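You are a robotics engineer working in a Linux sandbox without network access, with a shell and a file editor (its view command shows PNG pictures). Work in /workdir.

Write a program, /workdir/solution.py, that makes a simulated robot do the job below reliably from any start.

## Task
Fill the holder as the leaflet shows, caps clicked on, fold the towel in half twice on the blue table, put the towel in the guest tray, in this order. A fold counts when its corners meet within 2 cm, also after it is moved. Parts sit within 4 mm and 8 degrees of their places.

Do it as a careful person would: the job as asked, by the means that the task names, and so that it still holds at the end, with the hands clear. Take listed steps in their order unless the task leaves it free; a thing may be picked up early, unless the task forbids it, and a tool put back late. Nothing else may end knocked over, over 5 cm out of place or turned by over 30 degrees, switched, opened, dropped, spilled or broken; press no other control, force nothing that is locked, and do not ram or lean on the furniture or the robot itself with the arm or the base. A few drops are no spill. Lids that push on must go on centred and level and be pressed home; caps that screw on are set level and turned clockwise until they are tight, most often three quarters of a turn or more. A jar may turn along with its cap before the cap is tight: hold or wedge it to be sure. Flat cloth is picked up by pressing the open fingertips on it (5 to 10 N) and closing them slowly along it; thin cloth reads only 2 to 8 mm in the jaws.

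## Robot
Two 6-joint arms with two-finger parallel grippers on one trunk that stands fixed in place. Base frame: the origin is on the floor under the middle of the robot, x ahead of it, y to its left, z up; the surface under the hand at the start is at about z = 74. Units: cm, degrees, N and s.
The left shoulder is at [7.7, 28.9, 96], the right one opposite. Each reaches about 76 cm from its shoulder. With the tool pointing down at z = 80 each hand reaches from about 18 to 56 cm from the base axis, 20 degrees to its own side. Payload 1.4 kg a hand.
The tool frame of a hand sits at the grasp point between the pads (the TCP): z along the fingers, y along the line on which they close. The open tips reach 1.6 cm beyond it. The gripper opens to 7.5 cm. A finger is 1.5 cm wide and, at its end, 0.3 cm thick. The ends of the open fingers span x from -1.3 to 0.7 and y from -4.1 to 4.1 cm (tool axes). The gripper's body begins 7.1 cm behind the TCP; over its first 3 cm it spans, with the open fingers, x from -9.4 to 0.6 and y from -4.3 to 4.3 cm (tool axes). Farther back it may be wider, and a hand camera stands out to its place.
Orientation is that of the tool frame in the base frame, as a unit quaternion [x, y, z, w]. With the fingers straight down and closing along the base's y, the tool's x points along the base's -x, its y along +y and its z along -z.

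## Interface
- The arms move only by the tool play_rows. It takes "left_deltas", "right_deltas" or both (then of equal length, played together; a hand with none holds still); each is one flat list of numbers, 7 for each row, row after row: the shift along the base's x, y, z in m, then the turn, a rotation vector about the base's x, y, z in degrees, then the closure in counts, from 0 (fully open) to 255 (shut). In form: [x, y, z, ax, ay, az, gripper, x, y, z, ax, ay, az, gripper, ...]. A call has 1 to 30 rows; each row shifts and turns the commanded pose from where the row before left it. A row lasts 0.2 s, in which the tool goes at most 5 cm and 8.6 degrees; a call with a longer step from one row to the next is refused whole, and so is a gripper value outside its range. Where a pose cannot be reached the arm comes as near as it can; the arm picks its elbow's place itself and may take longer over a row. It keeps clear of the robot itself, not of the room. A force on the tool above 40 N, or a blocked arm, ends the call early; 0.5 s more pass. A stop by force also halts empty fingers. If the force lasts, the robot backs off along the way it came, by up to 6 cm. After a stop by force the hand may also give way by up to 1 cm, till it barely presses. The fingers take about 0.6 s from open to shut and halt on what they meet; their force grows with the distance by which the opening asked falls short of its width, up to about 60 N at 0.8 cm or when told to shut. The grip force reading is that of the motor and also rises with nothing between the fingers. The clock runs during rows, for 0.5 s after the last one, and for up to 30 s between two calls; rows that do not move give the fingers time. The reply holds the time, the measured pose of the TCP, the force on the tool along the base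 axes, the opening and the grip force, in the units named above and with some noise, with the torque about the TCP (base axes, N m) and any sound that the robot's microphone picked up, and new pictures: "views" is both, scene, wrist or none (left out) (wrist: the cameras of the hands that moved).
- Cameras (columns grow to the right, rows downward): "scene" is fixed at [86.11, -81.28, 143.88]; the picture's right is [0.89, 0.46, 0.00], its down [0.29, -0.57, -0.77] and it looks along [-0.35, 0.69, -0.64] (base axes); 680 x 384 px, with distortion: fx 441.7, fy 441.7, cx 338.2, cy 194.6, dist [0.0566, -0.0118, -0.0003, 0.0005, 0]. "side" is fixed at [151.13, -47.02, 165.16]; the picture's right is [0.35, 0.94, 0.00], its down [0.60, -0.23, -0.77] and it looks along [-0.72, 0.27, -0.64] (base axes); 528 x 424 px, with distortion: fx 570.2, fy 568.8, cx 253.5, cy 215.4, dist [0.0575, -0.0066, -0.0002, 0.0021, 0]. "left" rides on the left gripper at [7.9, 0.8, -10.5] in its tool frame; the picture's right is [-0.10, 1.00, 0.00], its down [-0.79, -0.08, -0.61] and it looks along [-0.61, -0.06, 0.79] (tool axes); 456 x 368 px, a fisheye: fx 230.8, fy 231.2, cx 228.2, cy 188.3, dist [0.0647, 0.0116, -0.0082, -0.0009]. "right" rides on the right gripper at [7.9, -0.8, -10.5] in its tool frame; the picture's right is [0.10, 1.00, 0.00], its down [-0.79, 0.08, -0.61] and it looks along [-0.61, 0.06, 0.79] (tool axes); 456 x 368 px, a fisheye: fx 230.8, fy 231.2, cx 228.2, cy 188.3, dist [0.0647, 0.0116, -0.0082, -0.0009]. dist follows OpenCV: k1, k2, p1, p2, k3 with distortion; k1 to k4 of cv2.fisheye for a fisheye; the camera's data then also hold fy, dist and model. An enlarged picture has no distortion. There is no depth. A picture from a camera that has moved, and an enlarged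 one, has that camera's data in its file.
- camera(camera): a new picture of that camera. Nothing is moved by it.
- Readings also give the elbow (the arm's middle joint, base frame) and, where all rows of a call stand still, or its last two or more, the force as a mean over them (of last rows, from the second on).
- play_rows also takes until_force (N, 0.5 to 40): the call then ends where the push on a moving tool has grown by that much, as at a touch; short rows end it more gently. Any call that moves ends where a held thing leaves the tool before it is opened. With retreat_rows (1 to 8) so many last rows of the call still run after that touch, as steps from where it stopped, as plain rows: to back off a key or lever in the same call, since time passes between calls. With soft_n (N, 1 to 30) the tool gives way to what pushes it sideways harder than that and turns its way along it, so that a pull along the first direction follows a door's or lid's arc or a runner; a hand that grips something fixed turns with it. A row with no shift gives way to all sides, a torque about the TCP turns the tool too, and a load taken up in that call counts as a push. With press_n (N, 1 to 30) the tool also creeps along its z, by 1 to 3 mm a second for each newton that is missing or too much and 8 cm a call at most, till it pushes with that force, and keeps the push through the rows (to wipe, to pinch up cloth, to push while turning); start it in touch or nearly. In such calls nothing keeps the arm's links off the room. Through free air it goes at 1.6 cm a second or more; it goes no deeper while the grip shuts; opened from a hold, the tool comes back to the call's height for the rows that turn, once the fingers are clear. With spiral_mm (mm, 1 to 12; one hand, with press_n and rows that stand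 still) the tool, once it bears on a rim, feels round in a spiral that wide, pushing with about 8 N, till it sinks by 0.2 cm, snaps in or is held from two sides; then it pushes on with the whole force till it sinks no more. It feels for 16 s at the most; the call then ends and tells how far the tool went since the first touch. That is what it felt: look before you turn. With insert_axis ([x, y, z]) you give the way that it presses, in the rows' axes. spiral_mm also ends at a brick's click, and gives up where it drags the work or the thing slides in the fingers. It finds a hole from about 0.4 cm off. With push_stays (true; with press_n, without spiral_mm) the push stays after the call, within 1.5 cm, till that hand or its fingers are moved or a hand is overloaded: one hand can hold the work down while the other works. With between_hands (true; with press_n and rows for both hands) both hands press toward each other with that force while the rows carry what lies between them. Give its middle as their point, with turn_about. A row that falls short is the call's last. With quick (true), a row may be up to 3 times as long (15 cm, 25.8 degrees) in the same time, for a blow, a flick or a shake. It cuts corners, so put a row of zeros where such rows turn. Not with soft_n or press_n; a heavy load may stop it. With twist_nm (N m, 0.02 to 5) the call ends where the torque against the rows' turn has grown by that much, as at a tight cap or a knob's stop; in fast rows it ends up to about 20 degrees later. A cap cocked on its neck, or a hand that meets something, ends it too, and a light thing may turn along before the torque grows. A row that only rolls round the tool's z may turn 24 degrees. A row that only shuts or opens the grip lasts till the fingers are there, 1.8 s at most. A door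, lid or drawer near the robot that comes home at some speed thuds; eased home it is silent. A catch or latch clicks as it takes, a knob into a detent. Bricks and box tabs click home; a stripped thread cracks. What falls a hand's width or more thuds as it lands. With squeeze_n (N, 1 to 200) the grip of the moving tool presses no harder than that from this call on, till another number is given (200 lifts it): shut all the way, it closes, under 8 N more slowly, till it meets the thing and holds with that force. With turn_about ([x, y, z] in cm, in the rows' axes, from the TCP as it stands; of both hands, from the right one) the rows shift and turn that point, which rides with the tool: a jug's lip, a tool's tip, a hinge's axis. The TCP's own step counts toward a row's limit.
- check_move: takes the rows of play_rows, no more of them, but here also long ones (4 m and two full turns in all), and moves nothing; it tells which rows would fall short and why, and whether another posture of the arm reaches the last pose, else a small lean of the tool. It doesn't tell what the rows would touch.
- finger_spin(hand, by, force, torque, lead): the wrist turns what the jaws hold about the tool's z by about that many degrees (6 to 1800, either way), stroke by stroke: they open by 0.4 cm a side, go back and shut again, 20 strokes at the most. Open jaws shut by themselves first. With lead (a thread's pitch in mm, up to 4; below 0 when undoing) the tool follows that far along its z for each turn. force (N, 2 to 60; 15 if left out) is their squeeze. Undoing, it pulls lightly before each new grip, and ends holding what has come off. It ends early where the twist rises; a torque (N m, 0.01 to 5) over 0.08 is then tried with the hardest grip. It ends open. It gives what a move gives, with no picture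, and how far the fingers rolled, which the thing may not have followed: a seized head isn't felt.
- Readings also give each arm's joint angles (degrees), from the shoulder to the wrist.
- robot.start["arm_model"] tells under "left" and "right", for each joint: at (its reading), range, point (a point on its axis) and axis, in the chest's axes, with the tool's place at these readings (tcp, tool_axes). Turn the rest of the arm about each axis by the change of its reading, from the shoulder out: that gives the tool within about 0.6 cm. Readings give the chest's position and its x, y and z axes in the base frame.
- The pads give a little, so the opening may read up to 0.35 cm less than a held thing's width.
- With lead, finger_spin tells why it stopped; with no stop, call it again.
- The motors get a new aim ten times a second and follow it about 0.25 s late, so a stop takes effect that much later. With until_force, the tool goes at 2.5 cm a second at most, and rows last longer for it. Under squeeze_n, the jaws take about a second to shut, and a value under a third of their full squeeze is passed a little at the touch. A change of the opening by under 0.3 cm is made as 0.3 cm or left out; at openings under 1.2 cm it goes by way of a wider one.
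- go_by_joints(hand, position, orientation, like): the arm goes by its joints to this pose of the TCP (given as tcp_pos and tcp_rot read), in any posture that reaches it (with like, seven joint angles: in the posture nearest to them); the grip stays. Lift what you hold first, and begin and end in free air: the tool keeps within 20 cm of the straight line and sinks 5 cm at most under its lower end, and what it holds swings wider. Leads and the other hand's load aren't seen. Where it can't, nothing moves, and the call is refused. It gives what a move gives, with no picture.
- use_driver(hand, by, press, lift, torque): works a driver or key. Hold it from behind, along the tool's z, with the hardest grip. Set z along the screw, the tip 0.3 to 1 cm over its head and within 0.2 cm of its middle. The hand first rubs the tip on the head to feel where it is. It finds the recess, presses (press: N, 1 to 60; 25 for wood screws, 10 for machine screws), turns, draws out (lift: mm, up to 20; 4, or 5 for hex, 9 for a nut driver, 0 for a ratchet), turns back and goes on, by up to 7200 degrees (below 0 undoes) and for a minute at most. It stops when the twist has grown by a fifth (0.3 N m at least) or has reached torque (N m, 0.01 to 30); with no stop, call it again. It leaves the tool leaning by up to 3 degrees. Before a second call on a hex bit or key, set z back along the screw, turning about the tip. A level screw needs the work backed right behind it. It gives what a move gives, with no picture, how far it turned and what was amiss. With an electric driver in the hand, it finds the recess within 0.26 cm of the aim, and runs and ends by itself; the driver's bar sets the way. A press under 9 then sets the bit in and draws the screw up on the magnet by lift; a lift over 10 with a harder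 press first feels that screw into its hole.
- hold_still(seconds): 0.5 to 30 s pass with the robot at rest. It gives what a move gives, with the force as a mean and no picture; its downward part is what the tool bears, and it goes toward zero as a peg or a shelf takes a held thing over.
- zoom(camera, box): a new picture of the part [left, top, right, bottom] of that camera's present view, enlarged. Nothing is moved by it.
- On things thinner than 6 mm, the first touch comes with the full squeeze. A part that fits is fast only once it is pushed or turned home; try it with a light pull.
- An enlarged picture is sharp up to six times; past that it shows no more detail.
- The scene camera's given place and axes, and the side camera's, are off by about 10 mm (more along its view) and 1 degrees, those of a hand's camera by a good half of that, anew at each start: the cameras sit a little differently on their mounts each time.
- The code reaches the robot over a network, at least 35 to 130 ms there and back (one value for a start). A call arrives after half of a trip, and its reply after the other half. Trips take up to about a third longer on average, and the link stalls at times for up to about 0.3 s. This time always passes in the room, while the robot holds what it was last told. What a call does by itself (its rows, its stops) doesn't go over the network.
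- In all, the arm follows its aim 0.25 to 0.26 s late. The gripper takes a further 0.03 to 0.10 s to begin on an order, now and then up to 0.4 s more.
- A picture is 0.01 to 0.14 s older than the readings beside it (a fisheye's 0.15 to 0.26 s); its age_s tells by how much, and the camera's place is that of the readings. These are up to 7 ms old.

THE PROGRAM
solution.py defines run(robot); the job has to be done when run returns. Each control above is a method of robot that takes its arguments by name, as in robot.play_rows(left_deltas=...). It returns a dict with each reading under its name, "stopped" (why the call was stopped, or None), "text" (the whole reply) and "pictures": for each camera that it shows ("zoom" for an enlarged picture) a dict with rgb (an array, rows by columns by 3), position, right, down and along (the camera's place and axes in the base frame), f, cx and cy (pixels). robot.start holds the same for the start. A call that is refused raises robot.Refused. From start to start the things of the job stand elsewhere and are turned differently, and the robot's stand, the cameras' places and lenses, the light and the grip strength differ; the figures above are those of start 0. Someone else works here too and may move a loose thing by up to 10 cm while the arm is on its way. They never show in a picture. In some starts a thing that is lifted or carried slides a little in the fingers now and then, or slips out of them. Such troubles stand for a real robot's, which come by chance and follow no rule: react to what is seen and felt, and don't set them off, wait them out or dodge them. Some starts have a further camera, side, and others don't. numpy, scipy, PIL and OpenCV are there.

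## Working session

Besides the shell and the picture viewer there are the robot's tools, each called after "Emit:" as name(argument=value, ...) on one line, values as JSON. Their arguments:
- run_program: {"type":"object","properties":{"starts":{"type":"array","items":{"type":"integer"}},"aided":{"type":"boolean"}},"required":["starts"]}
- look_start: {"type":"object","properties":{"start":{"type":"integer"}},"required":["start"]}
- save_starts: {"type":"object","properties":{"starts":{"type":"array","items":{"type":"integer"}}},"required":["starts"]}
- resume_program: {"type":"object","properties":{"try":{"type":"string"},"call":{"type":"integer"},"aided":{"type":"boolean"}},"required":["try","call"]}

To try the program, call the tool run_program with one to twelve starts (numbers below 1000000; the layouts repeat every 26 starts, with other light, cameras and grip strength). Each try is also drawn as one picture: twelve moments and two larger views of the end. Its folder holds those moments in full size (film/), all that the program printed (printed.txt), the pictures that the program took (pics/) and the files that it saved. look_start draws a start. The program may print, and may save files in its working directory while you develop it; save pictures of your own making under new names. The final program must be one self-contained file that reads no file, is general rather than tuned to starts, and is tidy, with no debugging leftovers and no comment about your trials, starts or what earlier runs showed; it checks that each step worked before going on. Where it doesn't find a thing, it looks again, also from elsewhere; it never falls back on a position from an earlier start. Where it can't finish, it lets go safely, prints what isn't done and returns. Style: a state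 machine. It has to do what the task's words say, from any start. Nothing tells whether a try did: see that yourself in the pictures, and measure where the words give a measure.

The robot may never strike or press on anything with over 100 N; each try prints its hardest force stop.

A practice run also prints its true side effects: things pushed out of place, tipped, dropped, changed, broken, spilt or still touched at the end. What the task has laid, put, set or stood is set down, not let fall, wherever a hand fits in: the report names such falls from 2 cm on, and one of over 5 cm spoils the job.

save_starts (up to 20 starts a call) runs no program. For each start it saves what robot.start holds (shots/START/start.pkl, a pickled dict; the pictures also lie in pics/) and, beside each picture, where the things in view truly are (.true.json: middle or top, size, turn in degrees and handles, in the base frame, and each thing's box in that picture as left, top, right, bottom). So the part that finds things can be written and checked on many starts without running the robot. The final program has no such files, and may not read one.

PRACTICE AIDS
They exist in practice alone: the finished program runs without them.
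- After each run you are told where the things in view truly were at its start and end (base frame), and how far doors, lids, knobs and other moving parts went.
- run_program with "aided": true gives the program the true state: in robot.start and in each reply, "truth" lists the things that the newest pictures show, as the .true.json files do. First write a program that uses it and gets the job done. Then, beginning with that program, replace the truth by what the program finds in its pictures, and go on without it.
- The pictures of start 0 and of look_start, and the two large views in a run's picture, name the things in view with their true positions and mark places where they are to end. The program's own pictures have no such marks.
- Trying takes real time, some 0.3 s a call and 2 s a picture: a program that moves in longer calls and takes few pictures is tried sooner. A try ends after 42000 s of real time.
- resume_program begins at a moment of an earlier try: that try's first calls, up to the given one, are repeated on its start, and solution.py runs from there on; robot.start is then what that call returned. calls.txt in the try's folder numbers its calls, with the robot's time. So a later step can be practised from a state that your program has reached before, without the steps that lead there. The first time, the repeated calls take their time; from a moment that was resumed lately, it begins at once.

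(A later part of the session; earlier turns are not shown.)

```bash
cd /workdir && cat src/d_scene.py
```

```text
# ---------------------------------------------------------------------------------------------
# The scene: what stands where
# ---------------------------------------------------------------------------------------------

HOLDER_HALF = np.array([14.3, 3.0])
HOLDER_TOP = TABLE_Z + 2.4
SEAT_Z = TABLE_Z + 0.8
HOLES = np.outer(np.arange(-2, 3) * 5.6, [1, 0, 0])
PALE = {WHITE: 1.0, OTHER: 1.0}
PLATE = np.r_[grid([-13.8, -8.4, -2.8, 2.8, 8.4, 13.8], [-2.4, -1.2, 0, 1.2, 2.4])]
HOLDER_PLAN = [((HOLES[k] + CIRCLE[::3] * 1.9)[:, :2], {**dict.fromkeys(RING_COLOURS[k], 0.05), k: 0.12})
               for k in BOTTLES]
HOLDER_PLAN += [(PLATE, {WHITE: 0.25, OTHER: 0.25, TABLE: -0.15}),
                (np.r_[grid(np.arange(-12, 13, 3), [-5.5, 5.5]), grid([-16.5, 16.5], [-2, 0, 2])],
                 {TABLE: 0.15, YELLOW: 0.1, WHITE: -0.1})]

TRAY_HALF = np.array([10.0, 13.5])
TRAY_Z = TABLE_Z + 1.6
TRAY_FLOOR = 0.5
TRAY_RIM = np.r_[grid([-1, 1], np.linspace(-0.8, 0.8, 7)), grid(np.linspace(-0.8, 0.8, 7), [-1, 1])]
TRAY_PLAN = [(np.concatenate([TRAY_RIM * (TRAY_HALF - inward) for inward in (0.2, 0.9, 2)]),
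              {BROWN: 0.5, ORANGE: 0.5, TABLE: -0.5}),
             (np.concatenate([TRAY_RIM * (TRAY_HALF + outward) for outward in (0.6, 1.3, 2, 2.8)]),
              {BROWN: -0.3, ORANGE: -0.3, TABLE: 0.4, YELLOW: 0.2})]
# The leaflet leans back from its foot, which lies along its own x.
LEAFLET_PLAN = [(grid(np.linspace(-19, 19, 14), [1, 2]), {WHITE: 0.3, OTHER: 0.2, TABLE: -0.3}),
                (grid([-19.8, 19.8], [0.6, 1.2]), {WHITE: 0.2, OTHER: 0.15, TABLE: -0.2}),
                (grid(np.linspace(-19, 19, 14), [-0.8]), {TABLE: 0.3}),
                (grid([-22.2, 22.2], [0.6, 1.2]), {TABLE: 0.2})]
# The table lies on the +y side of its near edge.
EDGE_PLAN = [(grid(np.linspace(-30, 30, 21), [0.7, 2]), {TABLE: 0.5}),
             (grid(np.linspace(-30, 30, 21), [-0.7, -2]), {TABLE: -0.5, WHITE: 0.5, OTHER: 0.5})]


def box_gap(pose, low, high, points):
    """Signed distance of points from a box given in the axes of a pose."""
    local = carry(inverse(pose), points)
    beyond = np.maximum(np.subtract(low, local), np.subtract(local, high))
    return norm(np.maximum(beyond, 0)) + np.minimum(beyond.max(-1), 0)


def post_gap(centre, radius, top, points):
    aside, above = norm(points[..., :2] - centre[:2]) - radius, points[..., 2] - top
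    return np.hypot(np.maximum(aside, 0), np.maximum(above, 0)) + np.minimum(np.maximum(aside, above), 0)


def leaflet_gap(pose, points, half_width=21.0):
    before_face = carry(inverse(pose), points) @ [0, -0.9, 0.43]
    return np.maximum(box_gap(pose, (-half_width, 0, -5), (half_width, 19.5, 26.5), points), before_face)


def body_gap(points):
    """Distance of points from the robot's beam, its mast and the feet of its arms."""
    gap = box_gap(np.eye(4), (-9, -43.3, 78), (16.3, 43.3, 86.2), points)
    for centre, radius, top in (((0, 0), 4.5, 200), ((6.5, 30), 5.4, 103), ((6.5, -30), 5.4, 103)):
        gap = np.minimum(gap, post_gap(np.array(centre), radius, top, points))
    return gap


class Thing:
    """A bottle or a cap that rests on the table or, once seated, stands in the holder."""

    def __init__(self, kind, mark, support, attitude):
        self.kind, self.mark, self.support, self.attitude = kind, mark, support, attitude
        self.seated = self.capped = False
        self.failures = self.checks = self.votes = 0

    @property
    def known(self):
        """Whether it has been seen well enough to be gripped; a fallen cap or shaker must have shown an end."""
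        return self.support > 1.2 and (self.votes > 0 or self.attitude != 90 or self.kind not in (CAP, PURPLE))

    @property
    def z(self):
        return SEAT_Z if self.seated else TABLE_Z

    @property
    def local(self):
        """Its pose in the axes of its landmark."""
        return resting(self.kind, UP * self.z, 0, self.attitude)

    @property
    def offset(self):
        """The point of its landmark by which it is followed."""
        return carry(self.local, 6.2 * UP if self.seated else middle_of(self.kind))

    @property
    def size(self):
        """Radius and height of a post that encloses it."""
        if self.attitude == 90:
            return (1.5, 2.5) if self.kind == CAP else (3.8, 3.2)
        return (1.25, 1.7) if self.kind == CAP else (1.6, 8.0 if self.capped else 7.2)

    @property
    def shape(self):
        if not self.seated:
            return shape_of(self.kind)
        body = (((1.6, 3.8),) + (SHAKER if self.kind == PURPLE else BODY)[2:], (self.kind,), 4.0)
        top = (tuple((r, z + 6.2) for r, z in LID) if self.capped else NECK, (WHITE,), -1)
        return [body] if self.kind == PURPLE else [body, top]


class Scene:
    """Keeps track of the holder, the bottles and the caps in every picture that is taken."""

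    def __init__(self):
        self.calibration = Calibration()
        self.things = []
        self.holder_mark = None
        self.holder_support = 0.0
        self.blues = {}
        self.table = self.leaflet = self.tray = None
        self.heap = np.zeros((0, 3))
        self.cells = grid(np.arange(0, 85, 2.5), np.arange(-55, 85, 2.5), [TABLE_Z])
        self.searched = np.zeros(len(self.cells), bool)
        self.sought, self.last_known = BOTTLES + (CAP,), {}

    @property
    def holder(self):
        return self.calibration.landmark(self.holder_mark)

    def hole(self, kind):
        return at_height(carry(self.holder, HOLES[kind]), SEAT_Z)

    def foot(self, thing):
        return at_height(self.calibration.values[thing.mark], thing.z)

    def heading(self, thing):
        return self.calibration.values[thing.mark][2]

    def pose(self, thing):
        return self.calibration.landmark(thing.mark, 0) @ thing.local

    def loose(self, kind):
        """The things of a kind that rest on the table and have been seen well, best first."""
        things = [thing for thing in self.things if thing.kind == kind and not thing.seated and thing.known]
        return sorted(things, key=lambda thing: -thing.support)[:4 if kind == CAP else 1]

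    def seated(self, kind):
        return next((thing for thing in self.things if thing.kind == kind and thing.seated), None)

    def add(self, kind, foot, support, sigma=30.0, heading=0.0, attitude=0):
        if attitude == -90:
            heading, attitude = heading + 180, 90
        self.things.append(Thing(kind, self.calibration.add_landmark(*foot[:2], heading, sigma, 10), support, attitude))
        return self.things[-1]

    def renew(self, thing, foot, sigma):
        thing.mark = self.calibration.add_landmark(*foot[:2], self.heading(thing), sigma, 10)

    def reverse(self, thing):
        """The thing's ends have been mistaken for each other."""
        if thing.attitude == 90:
            thing.mark = self.calibration.add_landmark(*self.foot(thing)[:2], self.heading(thing) + 180, 0.3, 8)
        else:
            thing.attitude = 180 - thing.attitude
        thing.votes = 1

    def renew_holder(self, plan=None, sigma=0.25):
        """From now on the holder, with all that is in it, may stand a little (or quite) elsewhere."""
        old = self.holder
        plan = self.calibration.values[self.holder_mark] if plan is None else plan
        self.holder_mark = self.calibration.add_landmark(*plan, sigma, 4 * sigma)
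        for thing in self.things:
            if thing.seated:
                self.renew(thing, carry(self.holder @ inverse(old), self.foot(thing)), sigma)

    def fixture_gap(self, points, hollow=False):
        """Distance from the holder, the leaflet and the tray; of a hollow tray only the rim counts."""
        if self.holder_mark is None:
            return np.full(np.shape(points)[:-1], 99.0)
        gap = box_gap(self.holder, np.r_[-HOLDER_HALF, -5], np.r_[HOLDER_HALF, 2.4], points)
        if self.tray is not None:
            tray = box_gap(self.tray, np.r_[-TRAY_HALF, -5], np.r_[TRAY_HALF, 2.8], points)
            gap = np.minimum(gap, np.hypot(tray.clip(0), self.within_tray(points).clip(0)) if hollow else tray)
        if self.leaflet is not None:
            gap = np.minimum(gap, leaflet_gap(self.leaflet, points))
        return gap

    def within_tray(self, points):
        """How far points lie in from the tray's rim."""
        return (TRAY_HALF - 0.6 - abs(carry(inverse(self.tray), points)[..., :2])).min(-1)

    def gap(self, points, skip=(), hollow=False):
        """Distance from everything on the table but the towel; an unseen leaflet is taken to be wide and near."""
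        gap = self.fixture_gap(points, hollow)
        if self.leaflet is None and self.holder_mark is not None:
            gap = np.minimum(gap, leaflet_gap(self.holder @ shift([0, 4, 0]), points, 36.0))
        for thing in self.things:
            if thing not in skip and thing.support > 0.45:
                radius, height = thing.size
                gap = np.minimum(gap, post_gap(self.foot(thing), radius, thing.z + height, points))
        return gap

    def heap_gap(self, points):
        """Distance of points from the crumpled towel."""
        if not len(self.heap):
            return np.full(np.shape(points)[:-1], 99.0)
        return cKDTree(self.heap).query(points, distance_upper_bound=8)[0].clip(0, 8) - 0.8

    def inset(self, points):
        """How far points lie in from the table's near edge."""
        return carry(inverse(self.table), points)[..., 1]

    def find_fixtures(self, views):
        """Finds the table's near edge, the leaflet, the tray and the crumpled towel in these pictures."""
        for view in views:
            self.calibration.aim(view)
        holder, yaw = self.holder, self.calibration.values[self.holder_mark][2]
        plan, score = match_plan(views, TABLE_Z, EDGE_PLAN, carry(holder, [0, -32, 0]), 10, yaw + np.arange(-30, 31, 1.5))
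        if score > 0.6:
            self.table = flat_pose(*plan)
        plan, score = match_plan(views, TABLE_Z, LEAFLET_PLAN, carry(holder, [0, 12, 0]), 20, yaw + np.arange(-20, 21, 2))
        if score > 0.55:
            self.leaflet = flat_pose(*plan)
        self.find_tray(views, carry(holder, [25, -10, 0]), 30)
        self.find_heap(views)

    def find_heap(self, views):
        cells = carry(self.holder, grid(np.arange(-55, 40, 1.5), np.arange(-36, 12, 1.5), np.arange(0.5, 9, 1.5)))
        labels = np.array([view.label_at(cells) for view in views])
        seen, yellow = (labels < DARK).sum(0), (labels == YELLOW).sum(0)
        self.heap = cells[(yellow >= np.maximum(2, 0.6 * seen)) & ((labels == TABLE).sum(0) <= 0.08 * seen)]

    def find_tray(self, views, around, reach):
        plan, _ = match_plan(views, TRAY_Z, TRAY_PLAN, around, reach, np.arange(-90, 90, 5), 0.8)
        plan, score = match_plan(views, TRAY_Z, TRAY_PLAN, plan, 2, plan[2] + np.arange(-5, 6), 0.3)
        if score > 0.3:
            self.tray = flat_pose(*plan)
        return score > 0.3

    def tray_moved(self, views):
        """Where bare table shows in the tray's place, the tray is looked for anew."""
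        rim = carry(self.tray, np.c_[TRAY_RIM * (TRAY_HALF - 1.8), np.full(len(TRAY_RIM), TRAY_Z - TABLE_Z)])
        moved = max(np.sum(view.label_at(rim) == TABLE) for view in views) > 3
        return moved and self.find_tray(views, place(self.tray), 14)

    def view(self, camera, picture, angles=None):
        view = View(picture, self.blues.get(camera))
        self.blues.setdefault(camera, view.blue)
        self.calibration.add_shot(camera, view, angles)
        return view

    def observe(self, view, covers=()):
        """Takes in a picture. The covers are outlines of what the hands hold."""
        sightings = [sighting for kind in self.sought for sighting in detect(view, kind, kind in self.last_known)
                     if not any(inside(hull, sighting.pixel[None], 2)[0] for hull in covers)]
        self.lock_on(view, sightings)
        seen = self.track(view, covers)
        if self.holder_mark is None or self.holder_gone(view):
            self.search_holder(view)
        for thing in seen:
            if thing.votes < 0 and not thing.seated:
                self.reverse(thing)
        self.forget_missing(view, seen)
        self.add_new(view, sightings)
        if view.camera in HANDS:
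            near = norm(self.cells - view.eye) < 42
            self.searched |= near & (view.label_at(self.cells) == TABLE) & (view.label_at(self.cells + UP) == TABLE)
        return seen

    def lose(self, thing, point):
        """A thing is no longer where it was."""
        if thing in self.things:
            self.things.remove(thing)
        self.search_anew(thing.kind, point)

    def search_anew(self, kind, point):
        self.last_known[kind] = at_height(point, TABLE_Z)
        self.searched &= norm(self.cells - self.last_known[kind]) > 22

    def place_to_search(self, kind):
        """A doubtful sighting of a missing thing, else the nearest part of the table not yet seen bare."""
        for thing in self.things:
            if thing.kind == kind and not thing.seated and not thing.known and thing.checks < 1 + 2 * thing.support:
                thing.checks += 1
                return self.foot(thing) + middle_of(kind)
        usual = carry(self.holder, [-18, -16, 0])
        cells = self.cells + UP
        free = ~self.searched & (self.inset(cells) > 1) & (self.gap(cells) > 1) & (self.heap_gap(cells) > 0.5)
        free &= (carry(inverse(self.holder), cells)[:, 1] < 25) & (body_gap(cells + 7 * UP) > -4)
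        if not free.any():
            return None
        crowd = np.array([len(near) for near in cKDTree(cells[free]).query_ball_point(cells[free], 6)])
        best = cells[free][np.argmin(norm(cells[free] - self.last_known.get(kind, usual)) - 0.5 * crowd)]
        self.searched |= norm(cells - best) < 4
        return best

    def sigma(self, view, mark, offset):
        return np.sqrt(np.trace(self.calibration.doubt(view, mark, offset)))

    def unmistakable(self, view, thing):
        """Caps are all alike: they can be told apart only where the camera's pose is well known."""
        return thing.kind != CAP or self.sigma(view, thing.mark, thing.offset) < 1.0

    def candidates(self, view, sighting):
        """The known things that a sighting could be."""
        ray, matches = view.ray(sighting.pixel), []
        for thing in self.things:
            if thing.kind == sighting.kind and thing.attitude % 180 == sighting.attitude:
                line = carry(self.pose(thing), middle_of(thing.kind)) - view.eye
                miss = line - ray * norm(line)
                doubt = self.calibration.doubt(view, thing.mark, thing.offset) + 0.3 ** 2 * np.eye(3)
                if miss @ np.linalg.solve(doubt, miss) < 14:
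                    matches.append(thing)
        return matches

    def lock_on(self, view, sightings):
        """While the camera's pose is in doubt, bottles, holder and caps settle it roughly in turn."""
        calibration, count = self.calibration, len(self.calibration.bearings)
        for kinds in (BOTTLES, (), (CAP,)):
            before = len(calibration.bearings)
            for sighting in sightings:
                matches = self.candidates(view, sighting) if sighting.kind in kinds else []
                for thing in matches if len(matches) == 1 else []:
                    if not thing.seated and self.sigma(view, thing.mark, thing.offset) > 0.25 and self.unmistakable(view, thing):
                        spread = 3 * sighting.quality * np.eye(2)
                        calibration.add_bearing(view, thing.mark, thing.offset, sighting.point(view), spread)
            if not kinds and self.holder_mark is not None:
                self.lock_on_holder(view)
            if len(calibration.bearings) > before:
                calibration.solve(4)
                calibration.aim(view)
        del calibration.bearings[count:]

    def lock_on_holder(self, view):
        sigma = self.sigma(view, self.holder_mark, UP * HOLDER_TOP)
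        if sigma > 0.25:
            x, y, yaw = self.calibration.values[self.holder_mark]
            reach, swing = min(2 + 4 * sigma, 14), min(8 + 2 * round(sigma), 18)
            plan, score = match_plan([view], HOLDER_TOP, HOLDER_PLAN, (x, y), reach, yaw + np.arange(-swing, swing + 1, 2), 0.35)
            if score > 0.55:
                for hole in HOLES[::4]:
                    self.calibration.add_bearing(view, self.holder_mark, hole + UP * HOLDER_TOP,
                                                 carry(flat_pose(*plan, HOLDER_TOP), hole), np.eye(2))

    def fit_things(self, view, covers):
        hulls = {thing: hulls_of(view, thing.shape, self.pose(thing))
                 for thing in self.things if thing.support > 1.2}
        fits = []
        for thing in self.things:
            foot = self.foot(thing)
            in_view = view.label_at(at_height(foot, thing.offset[2])) != UNSEEN and norm(foot - view.eye) > 5
            if not in_view or not self.unmistakable(view, thing):
                continue
            nearer = [hull for other in hulls if norm(self.foot(other) - view.eye) < norm(foot - view.eye)
                      for hull in hulls[other]]
            pose, quality, spread = spot(view, thing.shape, self.pose(thing), 0.6, nearer + list(covers))
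            firmness = np.linalg.eigvalsh(spread)[0]
            if firmness > 2.5 and quality > (0.3 if thing.seated else 0.36 if firmness > 5.5 else 0.6):
                thing.votes = min(thing.votes + end_vote(view, thing.kind, pose), 2)
                for along in (-2, 2) if thing.attitude == 90 else (0,):
                    offset = thing.offset + (along, 0, 0)
                    fits.append((thing, offset, carry(pose @ inverse(thing.local), offset), spread))
        if self.holder_mark is not None:
            covers = list(covers) + [hull for parts in hulls.values() for hull in parts]
            for kind in BOTTLES:
                centre = at_height(self.hole(kind), HOLDER_TOP)
                if view.scale(centre) * unit(view.eye - centre)[2] > 2.2:
                    pose, quality, spread = spot(view, [(RING, RING_COLOURS[kind], -1)], shift(centre), 0.6, covers)
                    if quality > 0.65 and np.linalg.eigvalsh(spread)[0] > 3:
                        fits.append((None, HOLES[kind] + UP * HOLDER_TOP, place(pose), spread))
        return fits

    def track(self, view, covers):
        """Fits each known outline where it is expected. What has shifted gets a new landmark."""
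        calibration, count = self.calibration, len(self.calibration.bearings)
        fits = [(thing, offset, view.project(point), spread)
                for thing, offset, point, spread in self.fit_things(view, covers)]
        for second_go in (False, True):
            del calibration.bearings[count:]
            for thing, offset, pixel, spread in fits:
                mark = thing.mark if thing else self.holder_mark
                point = view.eye + view.ray(pixel) * norm(carry(calibration.landmark(mark, 0), offset) - view.eye)
                calibration.add_bearing(view, mark, offset, point, spread)
            calibration.solve()
            calibration.aim(view)
            if second_go or not self.renew_shifted(view, fits):
                break
        seen = list(dict.fromkeys(fit[0] for fit in fits if fit[0]))
        for thing in seen:
            thing.support += 0.8
        self.holder_support += sum(fit[0] is None for fit in fits)
        return seen

    def renew_shifted(self, view, fits):
        rings_off, renewed = [], False
        for thing, offset, pixel, spread in fits:
            point = carry(self.calibration.landmark(thing.mark if thing else self.holder_mark, 0), offset)
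            off = norm(view.project(point) - pixel) > 1.5 + 0.22 * view.scale(point)
            if thing is None:
                rings_off.append(off)
            elif thing.seated and norm(self.foot(thing) - self.hole(thing.kind)) > 0.7:
                self.renew(thing, self.hole(thing.kind), 0.2)
                renewed = True
            elif off and np.linalg.eigvalsh(spread)[0] > 8:
                self.renew(thing, self.foot(thing), 0.25 if thing.seated else 1.0)
                renewed = True
        if sum(rings_off) > max(1, len(rings_off) / 2):
            self.renew_holder(sigma=1.0)
            renewed = True
        return renewed

    def share(self, view, thing, colours):
        """How much of a thing's core shows these colours."""
        core = solid(shape_of(thing.kind)[0][0]) * 0.6 + middle_of(thing.kind) * 0.4
        return np.isin(view.label_at(carry(self.pose(thing), core)), colours).mean()

    def shows(self, view, thing):
        return thing in view.seen or self.share(view, thing, shape_of(thing.kind)[0][1]) > 0.9

    def absent(self, views, bottle):
        """Whether the pictures show the place of a seated bottle's shoulder without its colour."""
        foot = self.foot(bottle)
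        labels = np.array([view.label_at(foot + 5.6 * UP + 1.3 * CIRCLE) for view in views])
        return np.sum(labels < DARK) > 30 and np.sum(labels == bottle.kind) < 3

    def forget_missing(self, view, seen):
        for thing in list(self.things):
            if thing not in seen and not thing.seated:
                bare = self.share(view, thing, TABLE) > 0.6 and self.sigma(view, thing.mark, thing.offset) < 1.0
                if bare and thing.support > 1.2:
                    self.lose(thing, self.foot(thing))
                elif bare or (thing.support < 1.2 and self.fixture_gap(self.foot(thing) + UP) < 0):
                    self.things.remove(thing)

    def add_new(self, view, sightings):
        for sighting in sightings:
            kind, point = sighting.kind, sighting.point(view)
            rivals = [thing for thing in self.things if kind in (CAP, thing.kind)
                      and (thing.support > 1.2 or thing.kind != kind or thing.attitude == sighting.attitude)]
            hulls = [hull for thing in rivals for hull in hulls_of(view, thing.shape, self.pose(thing))]
            if self.holder_mark is not None:
                corners = grid(*np.outer(HOLDER_HALF, [-1, 1]), [0, 2.4])
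                hulls.append(view.hull(carry(self.holder, corners)))
            if self.candidates(view, sighting) or any(inside(hull, sighting.pixel[None])[0] for hull in hulls):
                continue
            if self.leaflet is not None and leaflet_gap(self.leaflet, np.linspace(point, view.eye, 40)).min() < 0:
                continue
            thing = self.add(kind, point, sighting.quality, 30.0, sighting.heading, sighting.attitude)
            self.calibration.add_bearing(view, thing.mark, thing.offset, point, sighting.spread * sighting.quality)
        self.calibration.solve(1)

    def holder_gone(self, view):
        labels = view.label(view.project(carry(self.holder, np.c_[PLATE * (1, 0.6), np.full(len(PLATE), 2.4)])))
        return np.sum(labels == TABLE) > 6 and self.sigma(view, self.holder_mark, UP * HOLDER_TOP) < 0.7

    def search_holder(self, view):
        if self.holder_mark is None or self.holder_support < 4:
            plan, _ = match_plan([view], HOLDER_TOP, HOLDER_PLAN, (52, 5), 36, np.arange(-180, 180, 4), 0.5)
        else:
            x, y, yaw = self.calibration.values[self.holder_mark]
            plan, _ = match_plan([view], HOLDER_TOP, HOLDER_PLAN, (x, y), 14, yaw + np.arange(-48, 49, 4), 0.5)
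        plan, score = match_plan([view], HOLDER_TOP, HOLDER_PLAN, plan, 1.5, plan[2] + np.arange(-3, 3.5, 1), 0.2)
        if score < 0.6:
            return
        if self.holder_mark is None:
            self.holder_mark = self.calibration.add_landmark(*plan)
        else:
            self.renew_holder(plan, 1.0)
        for hole in HOLES[::4]:
            self.calibration.add_bearing(view, self.holder_mark, hole + UP * HOLDER_TOP,
                                         carry(flat_pose(*plan, HOLDER_TOP), hole), 0.5 * np.eye(2))
        self.calibration.solve()
```

```bash
cd /workdir && cat rp.py dev.py ed.py x3.py x9.py; ./lw 114_start272 716 735 230
```

```text
"""offline replay helpers"""
import pickle,glob,os,sys
import core
from core import *
import lay
np.set_printoptions(precision=2,suppress=True,linewidth=200,legacy='1.25')
class Un(pickle.Unpickler):
    def find_class(self,m,n): return getattr(core,n) if hasattr(core,n) and 'numpy' not in m and m!='builtins' else super().find_class(m,n)
def snap(run,n): return Un(open(f'runs/{run}/snap/{n:03d}.pkl','rb')).load()[0]
def calls(run):
    C=pickle.load(open(f'runs/{run}/calls.pkl','rb'))
    n0=int(open(f'runs/{run}/log.txt').read().split('call ')[1].split()[0])
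    return {n0+i+1:c for i,c in enumerate(C)}
def picture(run,C,n):
    (cam,p),=C[n][2]['pictures'].items(); p=dict(p); p['rgb']=cv2.imread(f'runs/{run}/my/{n:03d}_{cam}.png')[...,::-1].copy(); return cam,p
def start(run):
    f=f'runs/{run}/start.pkl'
    return pickle.load(open(f,'rb')) if os.path.exists(f) else lay.start(int(run.split('start')[1]))
class Fake:
    class Refused(Exception): pass
    def __init__(s,run): s.start=start(run)
def draw(view,pts,col=(255,0,0),img=None,z=2):
    if img is None: img=cv2.resize(np.clip(view.image,0,255).astype(np.uint8),None,fx=z,fy=z,interpolation=cv2.INTER_CUBIC)
    for p in view.project(np.reshape(pts,(-1,3))):
        if np.isfinite(p).all() and abs(p).max()<5000: cv2.circle(img,tuple(np.round((p+.5)*z-.5).astype(int).tolist()),1,col,-1)
    return img
def show(imgs,cols=3,f='v/a.png'):
    h=max(i.shape[0] for i in imgs); w=max(i.shape[1] for i in imgs); rows=-(-len(imgs)//cols)
    M=np.zeros((rows*h,min(cols,len(imgs))*w,3),np.uint8)
    for k,i in enumerate(imgs): M[k//cols*h:k//cols*h+i.shape[0],k%cols*w:k%cols*w+i.shape[1]]=i
    cv2.imwrite(f,M[...,::-1])
COL=np.array([(0,200,0),(255,128,0),(0,0,255),(255,100,170),(150,60,220),(255,255,255),(70,100,140),(230,200,30),(120,70,30),(150,150,150),(0,0,0),(60,0,0)],np.uint8)
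def survey_views(run,job,last=30):
    S=start(run); C=calls(run); cal=job.scene.calibration; cnt={}; out=[]
    for cam,p in list(S['pictures'].items())+[picture(run,C,n) for n in C if n<=last and C[n][0]=='camera']:
        v=View(p,job.scene.blues.get(cam)); v.camera=cam; v.shot=cnt[cam]=cnt.get(cam,-1)+1; cal.aim(v); out.append(v)
    return out
def top(v,c,z,r=24,cell=.2):
    ax=np.arange(-r,r,cell); P=grid(ax+c[0],ax+c[1],[z]).reshape(len(ax),len(ax),3)[::-1,::-1]
    return v.sample(v.image,v.project(P)).astype(np.uint8).copy(),COL[v.label_at(P)]
Job.left=property(lambda j:j.arms[0],lambda j,v:0); Job.right=property(lambda j:j.arms[1],lambda j,v:0)
def _take_in(a,p):
    a.link.picture=lambda c:p
    try: return Arm.look(a)
    finally: del a.link.picture
Arm.take_in=_take_in
# ---- development instrumentation only ----
import pickle as _pk, time as _tm, sys as _sys, os as _os, traceback as _tb, types as _ty, glob as _gl
np.set_printoptions(precision=2,suppress=True,linewidth=200,legacy='1.25')
_LOG=open('log.txt','w'); _T0=_tm.time(); _TR={'all':[],'n0':0}; _CALLS=[]
def L(*a):
    print(*a,file=_LOG); _LOG.flush()
def ncall(): return _TR['n0']+len(_CALLS)
_call=Link.call
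def _logged(self,control,**k):
    r=_call(self,control,**k); _CALLS.append((control,k,{a:({c:{x:y for x,y in d.items() if x!='rgb'} for c,d in b.items()} if a=='pictures' else b) for a,b in r.items()}))
    if r.get('truth'): _TR['all']=r['truth']
    n=ncall(); fn=[f.name for f in _tb.extract_stack()[-9:-1] if f.name not in('play','run','_logged','_logged2','<module>','g','<genexpr>','<listcomp>','work','w_')][-3:]
    if control=='play_rows':
        o={a:b for a,b in k.items() if 'deltas' not in a}; hs=[h for h in HANDS if h+'_deltas' in k]
        extra=[l[:90] for l in r['text'].split('\n') if any(w in l for w in('heard','short'))]
        L(n,'t%.0f'%r['time_s'],'>'.join(fn),len(k[hs[0]+'_deltas'])//7,o or '',*['%s %s F%s gap %s/%s'%(h[0],np.array(r[h+'_tcp_pos']),np.array(r[h+'_wrist_force']),r[h+'_finger_gap'],r[h+'_finger_force']) for h in hs],(r['stopped'] or '')[:75],*extra)
    else: L(n,control,*k.values(),'>'.join(fn))
    for c,p in (r.get('pictures') or {}).items():
        if p.get('rgb') is not None:
            _os.makedirs('my',exist_ok=True); cv2.imwrite('my/%03d_%s.png'%(n,c),p['rgb'][...,::-1])
    return r
Link.call=_logged
def truth(name): return [t for t in _TR['all'] if name in t['name']]
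def near(p,d=3.5): return [(t['name'][-12:],t['centre'],t['tilt']) for t in _TR['all'] if 'centre' in t and norm(np.array(t['centre'])-p)<d and 'tilt' in t]
def after(owner,name,note):
    f=getattr(owner,name) if owner else globals()[name]
    def w_(*a,**k):
        r=f(*a,**k); L('     ',name,*note(r,*a)); return r
    if owner: setattr(owner,name,w_)
    else: globals()[name]=w_
after(Arm,'approach',lambda r,arm,goal,*a:(difference(goal,arm.pose),))
after(None,'check_load',lambda q,arm:(place(arm.grasp),'foot',place(arm.pose@arm.grasp),near(place(arm.pose))))
def _snap(job,state):
    _sys.modules[__name__]=m=_ty.ModuleType(__name__); m.__dict__.update(globals())
    rb,job.link.robot=job.link.robot,None; pics=job.link.readings.pop('pictures',None)
    _os.makedirs('snap',exist_ok=True)
    for h,l in job.scene.calibration.lights.items():
        if len(l)>=12: l[:]=[None]*12
    try: _pk.dump((job,state,ncall()),open('snap/%03d.pkl'%ncall(),'wb'))
    except Exception as e: L('snap failed',repr(e))
    job.link.robot=rb
    if pics is not None: job.link.readings['pictures']=pics
class _Un(_pk.Unpickler):
    def find_class(self,m,n): return globals()[n] if n in globals() and 'numpy' not in m and m!='builtins' else super().find_class(m,n)
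def resumed(robot):
    robot.start.setdefault('pictures',{})
    p=[l for l in open('/workdir/resume.txt').read().split() if l.split('/')[0].split('_')[1]==_os.getcwd().split('/')[-1].split('_')[1]][-1]
    p,_,at=p.partition(':'); job,state,n=_Un(open('/workdir/runs/'+p,'rb')).load(); _TR['n0']=int(at or n)
    job.link.robot=robot; job.link.readings.update(robot.start); _TR['all']=robot.start.get('truth') or []
    fresh=Job(robot); job.troubles=0; job.surveyed=True; job.link.fixed_cameras=[c for c in('side','scene') if c in job.scene.blues]
    for old,new in ((job,fresh),(job.scene,fresh.scene),(job.link,fresh.link),*zip(job.arms,fresh.arms)):
        for k,v in vars(new).items(): old.__dict__.setdefault(k,v)
    for a in job.arms if at else (): a.command,a.closure,a.lag,a.drift=a.read_pose,255*(1-min(a.gap,7.5)/7.5),np.zeros(6),np.eye(4)
    return job,state
def _note(job,name,r):
    w=getattr(job,'way',None)
    if name.startswith('choose') and r=='pick': L('   way',NAMES[w.thing.kind],w.arm.hand,'slant',w.slant,w.pick,w.put,'cost %.1f'%w.cost,'final',w.final,'at',job.scene.foot(w.thing),'to',w.target)
    if name in('survey','search'): L('   things',[(t.kind,job.scene.foot(t)[:2].round(1).tolist(),round(t.support,1)) for t in job.scene.things])
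def _wrap(name):
    f=getattr(Job,name)
    def g(self):
        if _tm.time()-_T0>_CAP and name in('spread_out','search'): raise RuntimeError('time cap')
        L('==',name,'call',ncall(),'real %.0f'%(_tm.time()-_T0)); _snap(self,name)
        try: r=f(self)
        except Trouble as e: L('   TROUBLE',e); raise
        _note(self,name,r); return r
    setattr(Job,name,g)
for _n in getattr(Job,'STATES',('survey','choose_bottle','choose_cap','pick','put')): _wrap(_n)
def main(robot):
    job,state=resumed(robot) if robot.start.get('time_s',1)>0 else (Job(robot),'survey')
    job.work(state)
def run(robot):
    _pk.dump(dict(robot.start),open('start.pkl','wb'))
    try: main(robot)
    except Exception: L(_tb.format_exc()); print(_tb.format_exc().splitlines()[-1])
    finally: _pk.dump(_CALLS,open('calls.pkl','wb'))
for _k,_v in dict(votes=0,checks=0).items(): setattr(Thing,_k,_v)
# towel logging
def TC(): return np.array(_TR.get('towel',{'own_corners':np.zeros((4,3))})['own_corners'])
_logged0=Link.call
def _logged2(self,control,**k):
    r=_logged0(self,control,**k)
    if truth('towel'): _TR['towel']=truth('towel')[0]
    return r
Link.call=_logged2
def tell(tag):
    c=TC(); D=lambda i,j:round(norm((c[i]-c[j])[:2]),1); L('  ##',tag,c.tolist(),'open',_TR.get('towel',{}).get('lies_open'),'d03,12',D(0,3),D(1,2),'01,23',D(0,1),D(2,3),'02,13',D(0,2),D(1,3))
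def which(p):
    d=norm((TC()-p)[:,:2]); return 'c%d:%.1f'%(d.argmin(),d.min())
def local(corner,d=5): 
    c=carry(inverse(corner.pose),TC())*(1,corner.side,1); return {i:x.round(1).tolist() for i,x in enumerate(c) if norm(x[:2])<d}
def draw_towel(job):
    f=job.towel; c=f.middle; k=.16; ax=np.arange(-28,28,k); P=grid(ax+c[0],ax+c[1],[f.cells[0,0,2]]).reshape(len(ax),len(ax),3)[::-1,::-1]
    W=np.array([(v.label_at(P)<DARK)*norm(P-v.eye)**-12*1e20+1e-9 for v in f.views]); I=np.array([v.sample(v.image,v.project(P)) for v in f.views])
    im=((I*W[...,None]).sum(0)/W.sum(0)[...,None]).astype(np.uint8).copy(); px=lambda p:(int((28-p[1]+c[1])/k),int((28-p[0]+c[0])/k))
    for p in f.cells[f.mask&~ndimage.binary_erosion(f.mask)][::2]: cv2.circle(im,px(p),0,(0,255,0))
    for j,p in enumerate(TC()): cv2.circle(im,px(p),3,(255,0,0),-1); cv2.putText(im,str(j),px(p+[.6,-.6,0]),0,.5,(255,0,0),1)
    for t in job.tips if not job.folds else (): cv2.line(im,px(t.corner.point),px(carry(t.corner.pose,[0,-4*t.corner.side,0])),(0,255,255),2) if t.flat else cv2.line(im,px(t.point),px(t.point+4*t.likeness*level(t.outward)),(255,255,255),2)
    cv2.putText(im,'%s:%d %s'%(_os.getcwd().split('start')[-1],ncall(),job.unfoldings[-1:]),(3,340),0,.55,(255,255,0),2); cv2.imwrite('t%03d.png'%ncall(),im[...,::-1])
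_note0=_note
def _note(job,name,r):
    _note0(job,name,r)
    if name=='view_towel':
        f=job.towel; tell('view area %.0f views %d -> %s'%(f.area,len(f.views),r)); draw_towel(job)
        if job.open_side is not None and (job.folds or job.refolds>_TR.get('rf',0)): _TR['rf']=job.refolds; L('  ## box',np.round(f.box(job.open_side)[1:],1),'tray',round(job.scene.within_tray(f.points).min(),1))
        if not job.folds: L('  ## tips',[(which(t.point),round(t.corner.score,2),round(float(t.fill),2),round(t.striped,1)) for t in job.tips])
after(None,'stretch',lambda r,arms:('##',round(r,1),'z',TC()[:,2]))
def keep(name,c,v): _sys.modules[__name__].__dict__.update(globals()); _pk.dump((name,c,v,TC()),open('snap/look%03d.pkl'%ncall(),'wb'))
_look=Arm.look
def _look2(self): _TR['view']=v=_look(self); return v
Arm.look=_look2
after(None,'sight_corner',lambda r,arm,c,n,*a:('##',arm.hand,'score %.2f'%r.score,'moved',difference(c.pose,r.pose)[[0,1,5]].round(1),local(r),keep('sight%d'%n,r,_TR['view']) or ''))
_take_hold=take_hold
def take_hold(*P):
    n=ncall(); _take_hold(*P)
    for p in P:
        arm,h=p.arm,p.corner.hem(p.facing)
        L('      nip_hem ## op',p.grip.opening,arm.hand,'calls',ncall()-n,'gap',arm.gap,arm.reading('finger_force'),'stray',p.stray[:2].round(1),'nip',(carry(inverse(h.pose),nip_of(arm))*(1,h.side,1)).round(1),'tilt',round(np.degrees(np.arcsin(arm.pose[:3,2]@h.pose[:3,0]))),'side',h.side,local(h,8))
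after(None,'release',lambda r,arms,*a:(tell('released') or '',))
_fitted=Corner.fitted
def _fit2(self,views,layers=1,reach=2.5,swing=12):
    r=_fitted(self,views,layers,reach,swing)
    if 'fold_lengthwise' in [f.name for f in _tb.extract_stack()[-3:]]: L('      lower ## score %.2f'%r.score,'moved',difference(self.pose,r.pose)[[0,1,5]].round(1),local(r))
    return r
Corner.fitted=_fit2
_sweep=sweep
def stage(): return next((f.name for f in _tb.extract_stack()[::-1] if f.name in('fold_lengthwise','fold_across','stow','cycle')),None)
def film(arm,c,half):
    for cam in [x for x in ('side','scene') if x in arm.scene.blues and _os.path.exists('/workdir/FILM')][:1]:
        v=_TR[cam]=_TR.get(cam) or View(arm.link.call('camera',camera=cam)['pictures'][cam])
        px=v.project(c); s=half*v.scale(c); box=np.clip(np.r_[px-s,px+s],0,np.r_[v.size,v.size])
        if min(box[2:]-box[:2])>20: cv2.imwrite('o%04d_%s_%s.png'%(ncall(),stage()[-4:],cam[:2]),arm.link.call('zoom',camera=cam,box=[int(b) for b in box])['pictures']['zoom']['rgb'][...,::-1])
def sweep(paths,speed=3.0,held=True):
    arm=next(iter(paths)); st=stage()
    if st and nip_of(arm)[2]<TABLE_Z+3 and held: film(arm,nip_of(arm),11)
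    _sweep(paths,speed,held)
    if st:
        c=np.mean([nip_of(a) for a in paths],0); h=c[2]-TABLE_Z; film(arm,c-h/2*UP,26 if len(paths)>1 else 11+h/3)
def _slim(v): return {k:(x.astype(np.uint8) if k=='image' else x) for k,x in vars(v).items()}
View.__getstate__=_slim
# fold diagnostics
_release=release
def release(arms,opening=3.0,ways_out=None):
    fr=_sys._getframe(1); name,V=fr.f_code.co_name,fr.f_locals
    refs={'fold_lengthwise':lambda:V['seen'],'fold_across':lambda:[V['end']]}.get(name,lambda:[])()
    for arm,c in zip(arms,refs): L('      laid ##',arm.hand,'nip',(carry(inverse(c.pose),nip_of(arm))*(1,c.side,1)).round(1),'lean',round(np.degrees(np.arcsin(-c.side*arm.pose[:3,2]@c.pose[:3,1]))),local(c))
    _release(arms,opening,ways_out)
    for arm,c in zip(arms,refs):
        v=arm.look(); L('      after ##',local(c)); keep(name,c,v)
_START=int(_os.getcwd().split('start')[-1]) if 'start' in _os.getcwd() else 0
_CAP=2700
def sub(f,a,b,n=1):
    f='/workdir/src/'+f if '/' not in f else f
    s=open(f).read(); assert s.count(a)>=1,(f,a); assert n!=1 or s.count(a)==1,('many',a); open(f,'w').write(s.replace(a,b))
def cut(f,start,end,new):
    """replace from the text start up to (not including) the text end"""
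    f='/workdir/src/'+f
    s=open(f).read(); i=s.index(start); j=len(s) if end is None else s.index(end,i+1); open(f,'w').write(s[:i]+new+s[j:])
_finish=Job.finish
def _fin(self):
    tell('FINISH real %.0f refolds %d unfoldings %d'%(_tm.time()-_T0,self.refolds,len(self.unfoldings)))
    if _tm.time()-_T0>_CAP-600: return _finish(self)
    self.tries=4; self.refolds=-1; self.unfoldings=[]; self.troubles=0; self.laid_at=place(self.scene.tray)+0.8*UP
    return 'view_towel'
Job.finish=_fin
_CAP=3000
_finish=Job.finish
def _fin(self):
    tell('FINISH real %.0f refolds %d unfoldings %d'%(_tm.time()-_T0,self.refolds,len(self.unfoldings)))
    if _tm.time()-_T0>_CAP-700: return _finish(self)
    self.tries=4; self.refolds=-1; self.unfoldings=[]; self.troubles=0; self.laid_at=place(self.scene.tray)+0.8*UP
    return 'view_towel'
Job.finish=_fin
_CAP=5400
_rng=np.random.default_rng(_START); _SF=SECOND_FOLD.copy(); _fl=fold_lengthwise
def fold_lengthwise(*a):
    global STACK_GRIP,LIFT_STACK
    op,sh=[6.5,6.5,7.4,5.8][_rng.integers(4)],[0,.5][_rng.integers(2)]
    STACK_GRIP=EdgeGrip(layers=4, along=3.2, opening=op, lean=26, rest=1.2, press=12.0, drag=0.6, rows=15); LIFT_STACK=stack_lifting_stroke(STACK_GRIP)
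    SETBACKS[:,1]=-.35+sh,-1.1-sh
    SECOND_FOLD[:]=_SF; SECOND_FOLD[2:,1]+=((.6 if op>7 else 0)-sh)*np.linspace(0,1.1,len(_SF)-2).clip(0,1)
    L('  ## VARIANT',op,sh); return _fl(*a)
716 camera left _look2>look>picture
717 t1393 look_at>travel 6  l [42.51 21.54 90.52] F[-0.8  0.9  0.1] gap 7.5/0.1 
718 camera left _look2>look>picture
  ## view area 397 views 2 -> fold_lengthwise [[35.6, 31.6, 75.3], [48.1, 9.2, 74.7], [45.9, 14.2, 74.3], [36.0, 31.9, 74.5]] open 0.37 d03,12 0.5 5.5 01,23 25.7 20.3 02,13 20.2 25.7
  ## tips [('c3:0.5', 0.86, 0.33, 1.0), ('c0:8.6', 0.7, 0.41, 0.3), ('c2:0.8', 0.79, 0.34, 0.2), ('c1:0.8', 0.78, 0.33, 0.9), ('c1:11.5', 0.86, 0.29, 1.0), ('c3:12.1', 0.8, 0.33, 1.0)]
== fold_lengthwise call 718 real 3023
== spread_out call 718 real 3023
719 t1397 hover>travel 11  l [38.27 31.17 85.3 ] F[ 1.3  0.5 -0.5] gap 3.5/0.1 
720 camera left _look2>look>picture
721 t1398 take_hold>hover>line 4  l [36.7  30.53 78.93] F[-0.2 -0.3 -0.1] gap 3.5/0.1 
722 t1400 take_hold>hover>approach 4  l [36.57 30.46 76.82] F[-2.  -1.4  1.3] gap 3.5/0.1 
723 t1406 hover>travel 30  r [57.58  6.47 88.55] F[-2.7 -0.6 -0.7] gap 5.02/0.1 
724 t1407 hover>travel 2  r [56.13  9.77 88.01] F[-0.9 -0.4  0.2] gap 5.02/0.1 
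725 camera right _look2>look>picture
726 t1409 take_hold>hover>line 4  r [57.36  8.05 81.59] F[-1.6 -0.6 -0.2] gap 5.02/0.0 
727 t1410 take_hold>hover>approach 4  r [57.49  8.13 79.63] F[0.2 0.  0.3] gap 5.02/0.0 
728 t1412 spread_out>take_hold>take_hold 6 {'squeeze_n': 200} l [36.68 30.29 75.38] F[-2.2  0.1  9.6] gap 3.5/0.1 r [57.18  8.1  76.92] F[1.6 2.4 5.6] gap 4.99/0.0 
729 t1420 spread_out>take_hold>take_hold 9  l [37.75 30.72 75.15] F[-1.2  0.2  8.4] gap 0.79/22.8 r [57.24  7.29 76.74] F[-0.3  2.2  5.7] gap 0.4/9.2 
      nip_hem ## op 3.5 left calls 11 gap 0.79 22.8 stray [ 0.1 -0.1] nip [ 0.3 -2.1  0.3] tilt 12 side -1 {0: [-1.7, -1.2, 1.6], 3: [-1.5, -0.8, 0.2]}
      nip_hem ## op 5.0 right calls 11 gap 0.4 9.2 stray [-0.1 -0.2] nip [ 6.2 -1.5  0.2] tilt 35 side -1 {1: [-1.6, -5.8, 0.7]}
730 t1425 spread_out>sweep>sweep 23  l [ 27.44  32.8  103.6 ] F[ 1.  -1.3  0. ] gap 0.48/7.7 r [ 33.94   8.99 104.38] F[0.  0.7 0.6] gap 0.33/4.9 
731 t1426 lay_out>stretch>widen 2  l [ 27.31  33.58 103.62] F[-0.7 -0.2 -0.2] gap 0.48/7.3 r [ 33.96   8.4  104.43] F[0.1 1.4 0.4] gap 0.33/5.2 
732 t1427 lay_out>stretch>widen 2  l [ 27.02  34.35 103.57] F[ 0.  -0.1 -1.3] gap 0.48/7.0 r [ 34.23   7.59 104.48] F[0.7 1.  0.4] gap 0.33/5.3 
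733 t1428 lay_out>stretch>widen 2  l [ 26.89  35.08 103.59] F[-0.4 -0.3  0.5] gap 0.48/7.6 r [ 34.39   6.86 104.39] F[ 0.9  0.2 -0.4] gap 0.33/5.8 
734 t1429 lay_out>stretch>widen 2  l [ 26.53  35.76 103.52] F[ 0.3  0.3 -0.2] gap 0.48/7.5 r [ 34.6    6.17 104.42] F[-0.5  1.3  0.1] gap 0.33/5.2 
735 t1430 lay_out>stretch>widen 2  l [ 26.38  36.5  103.48] F[-0.3  0.1 -0.3] gap 0.48/7.4 r [ 34.82   5.34 104.44] F[0.1 0.8 0.4] gap 0.33/5.7 
```

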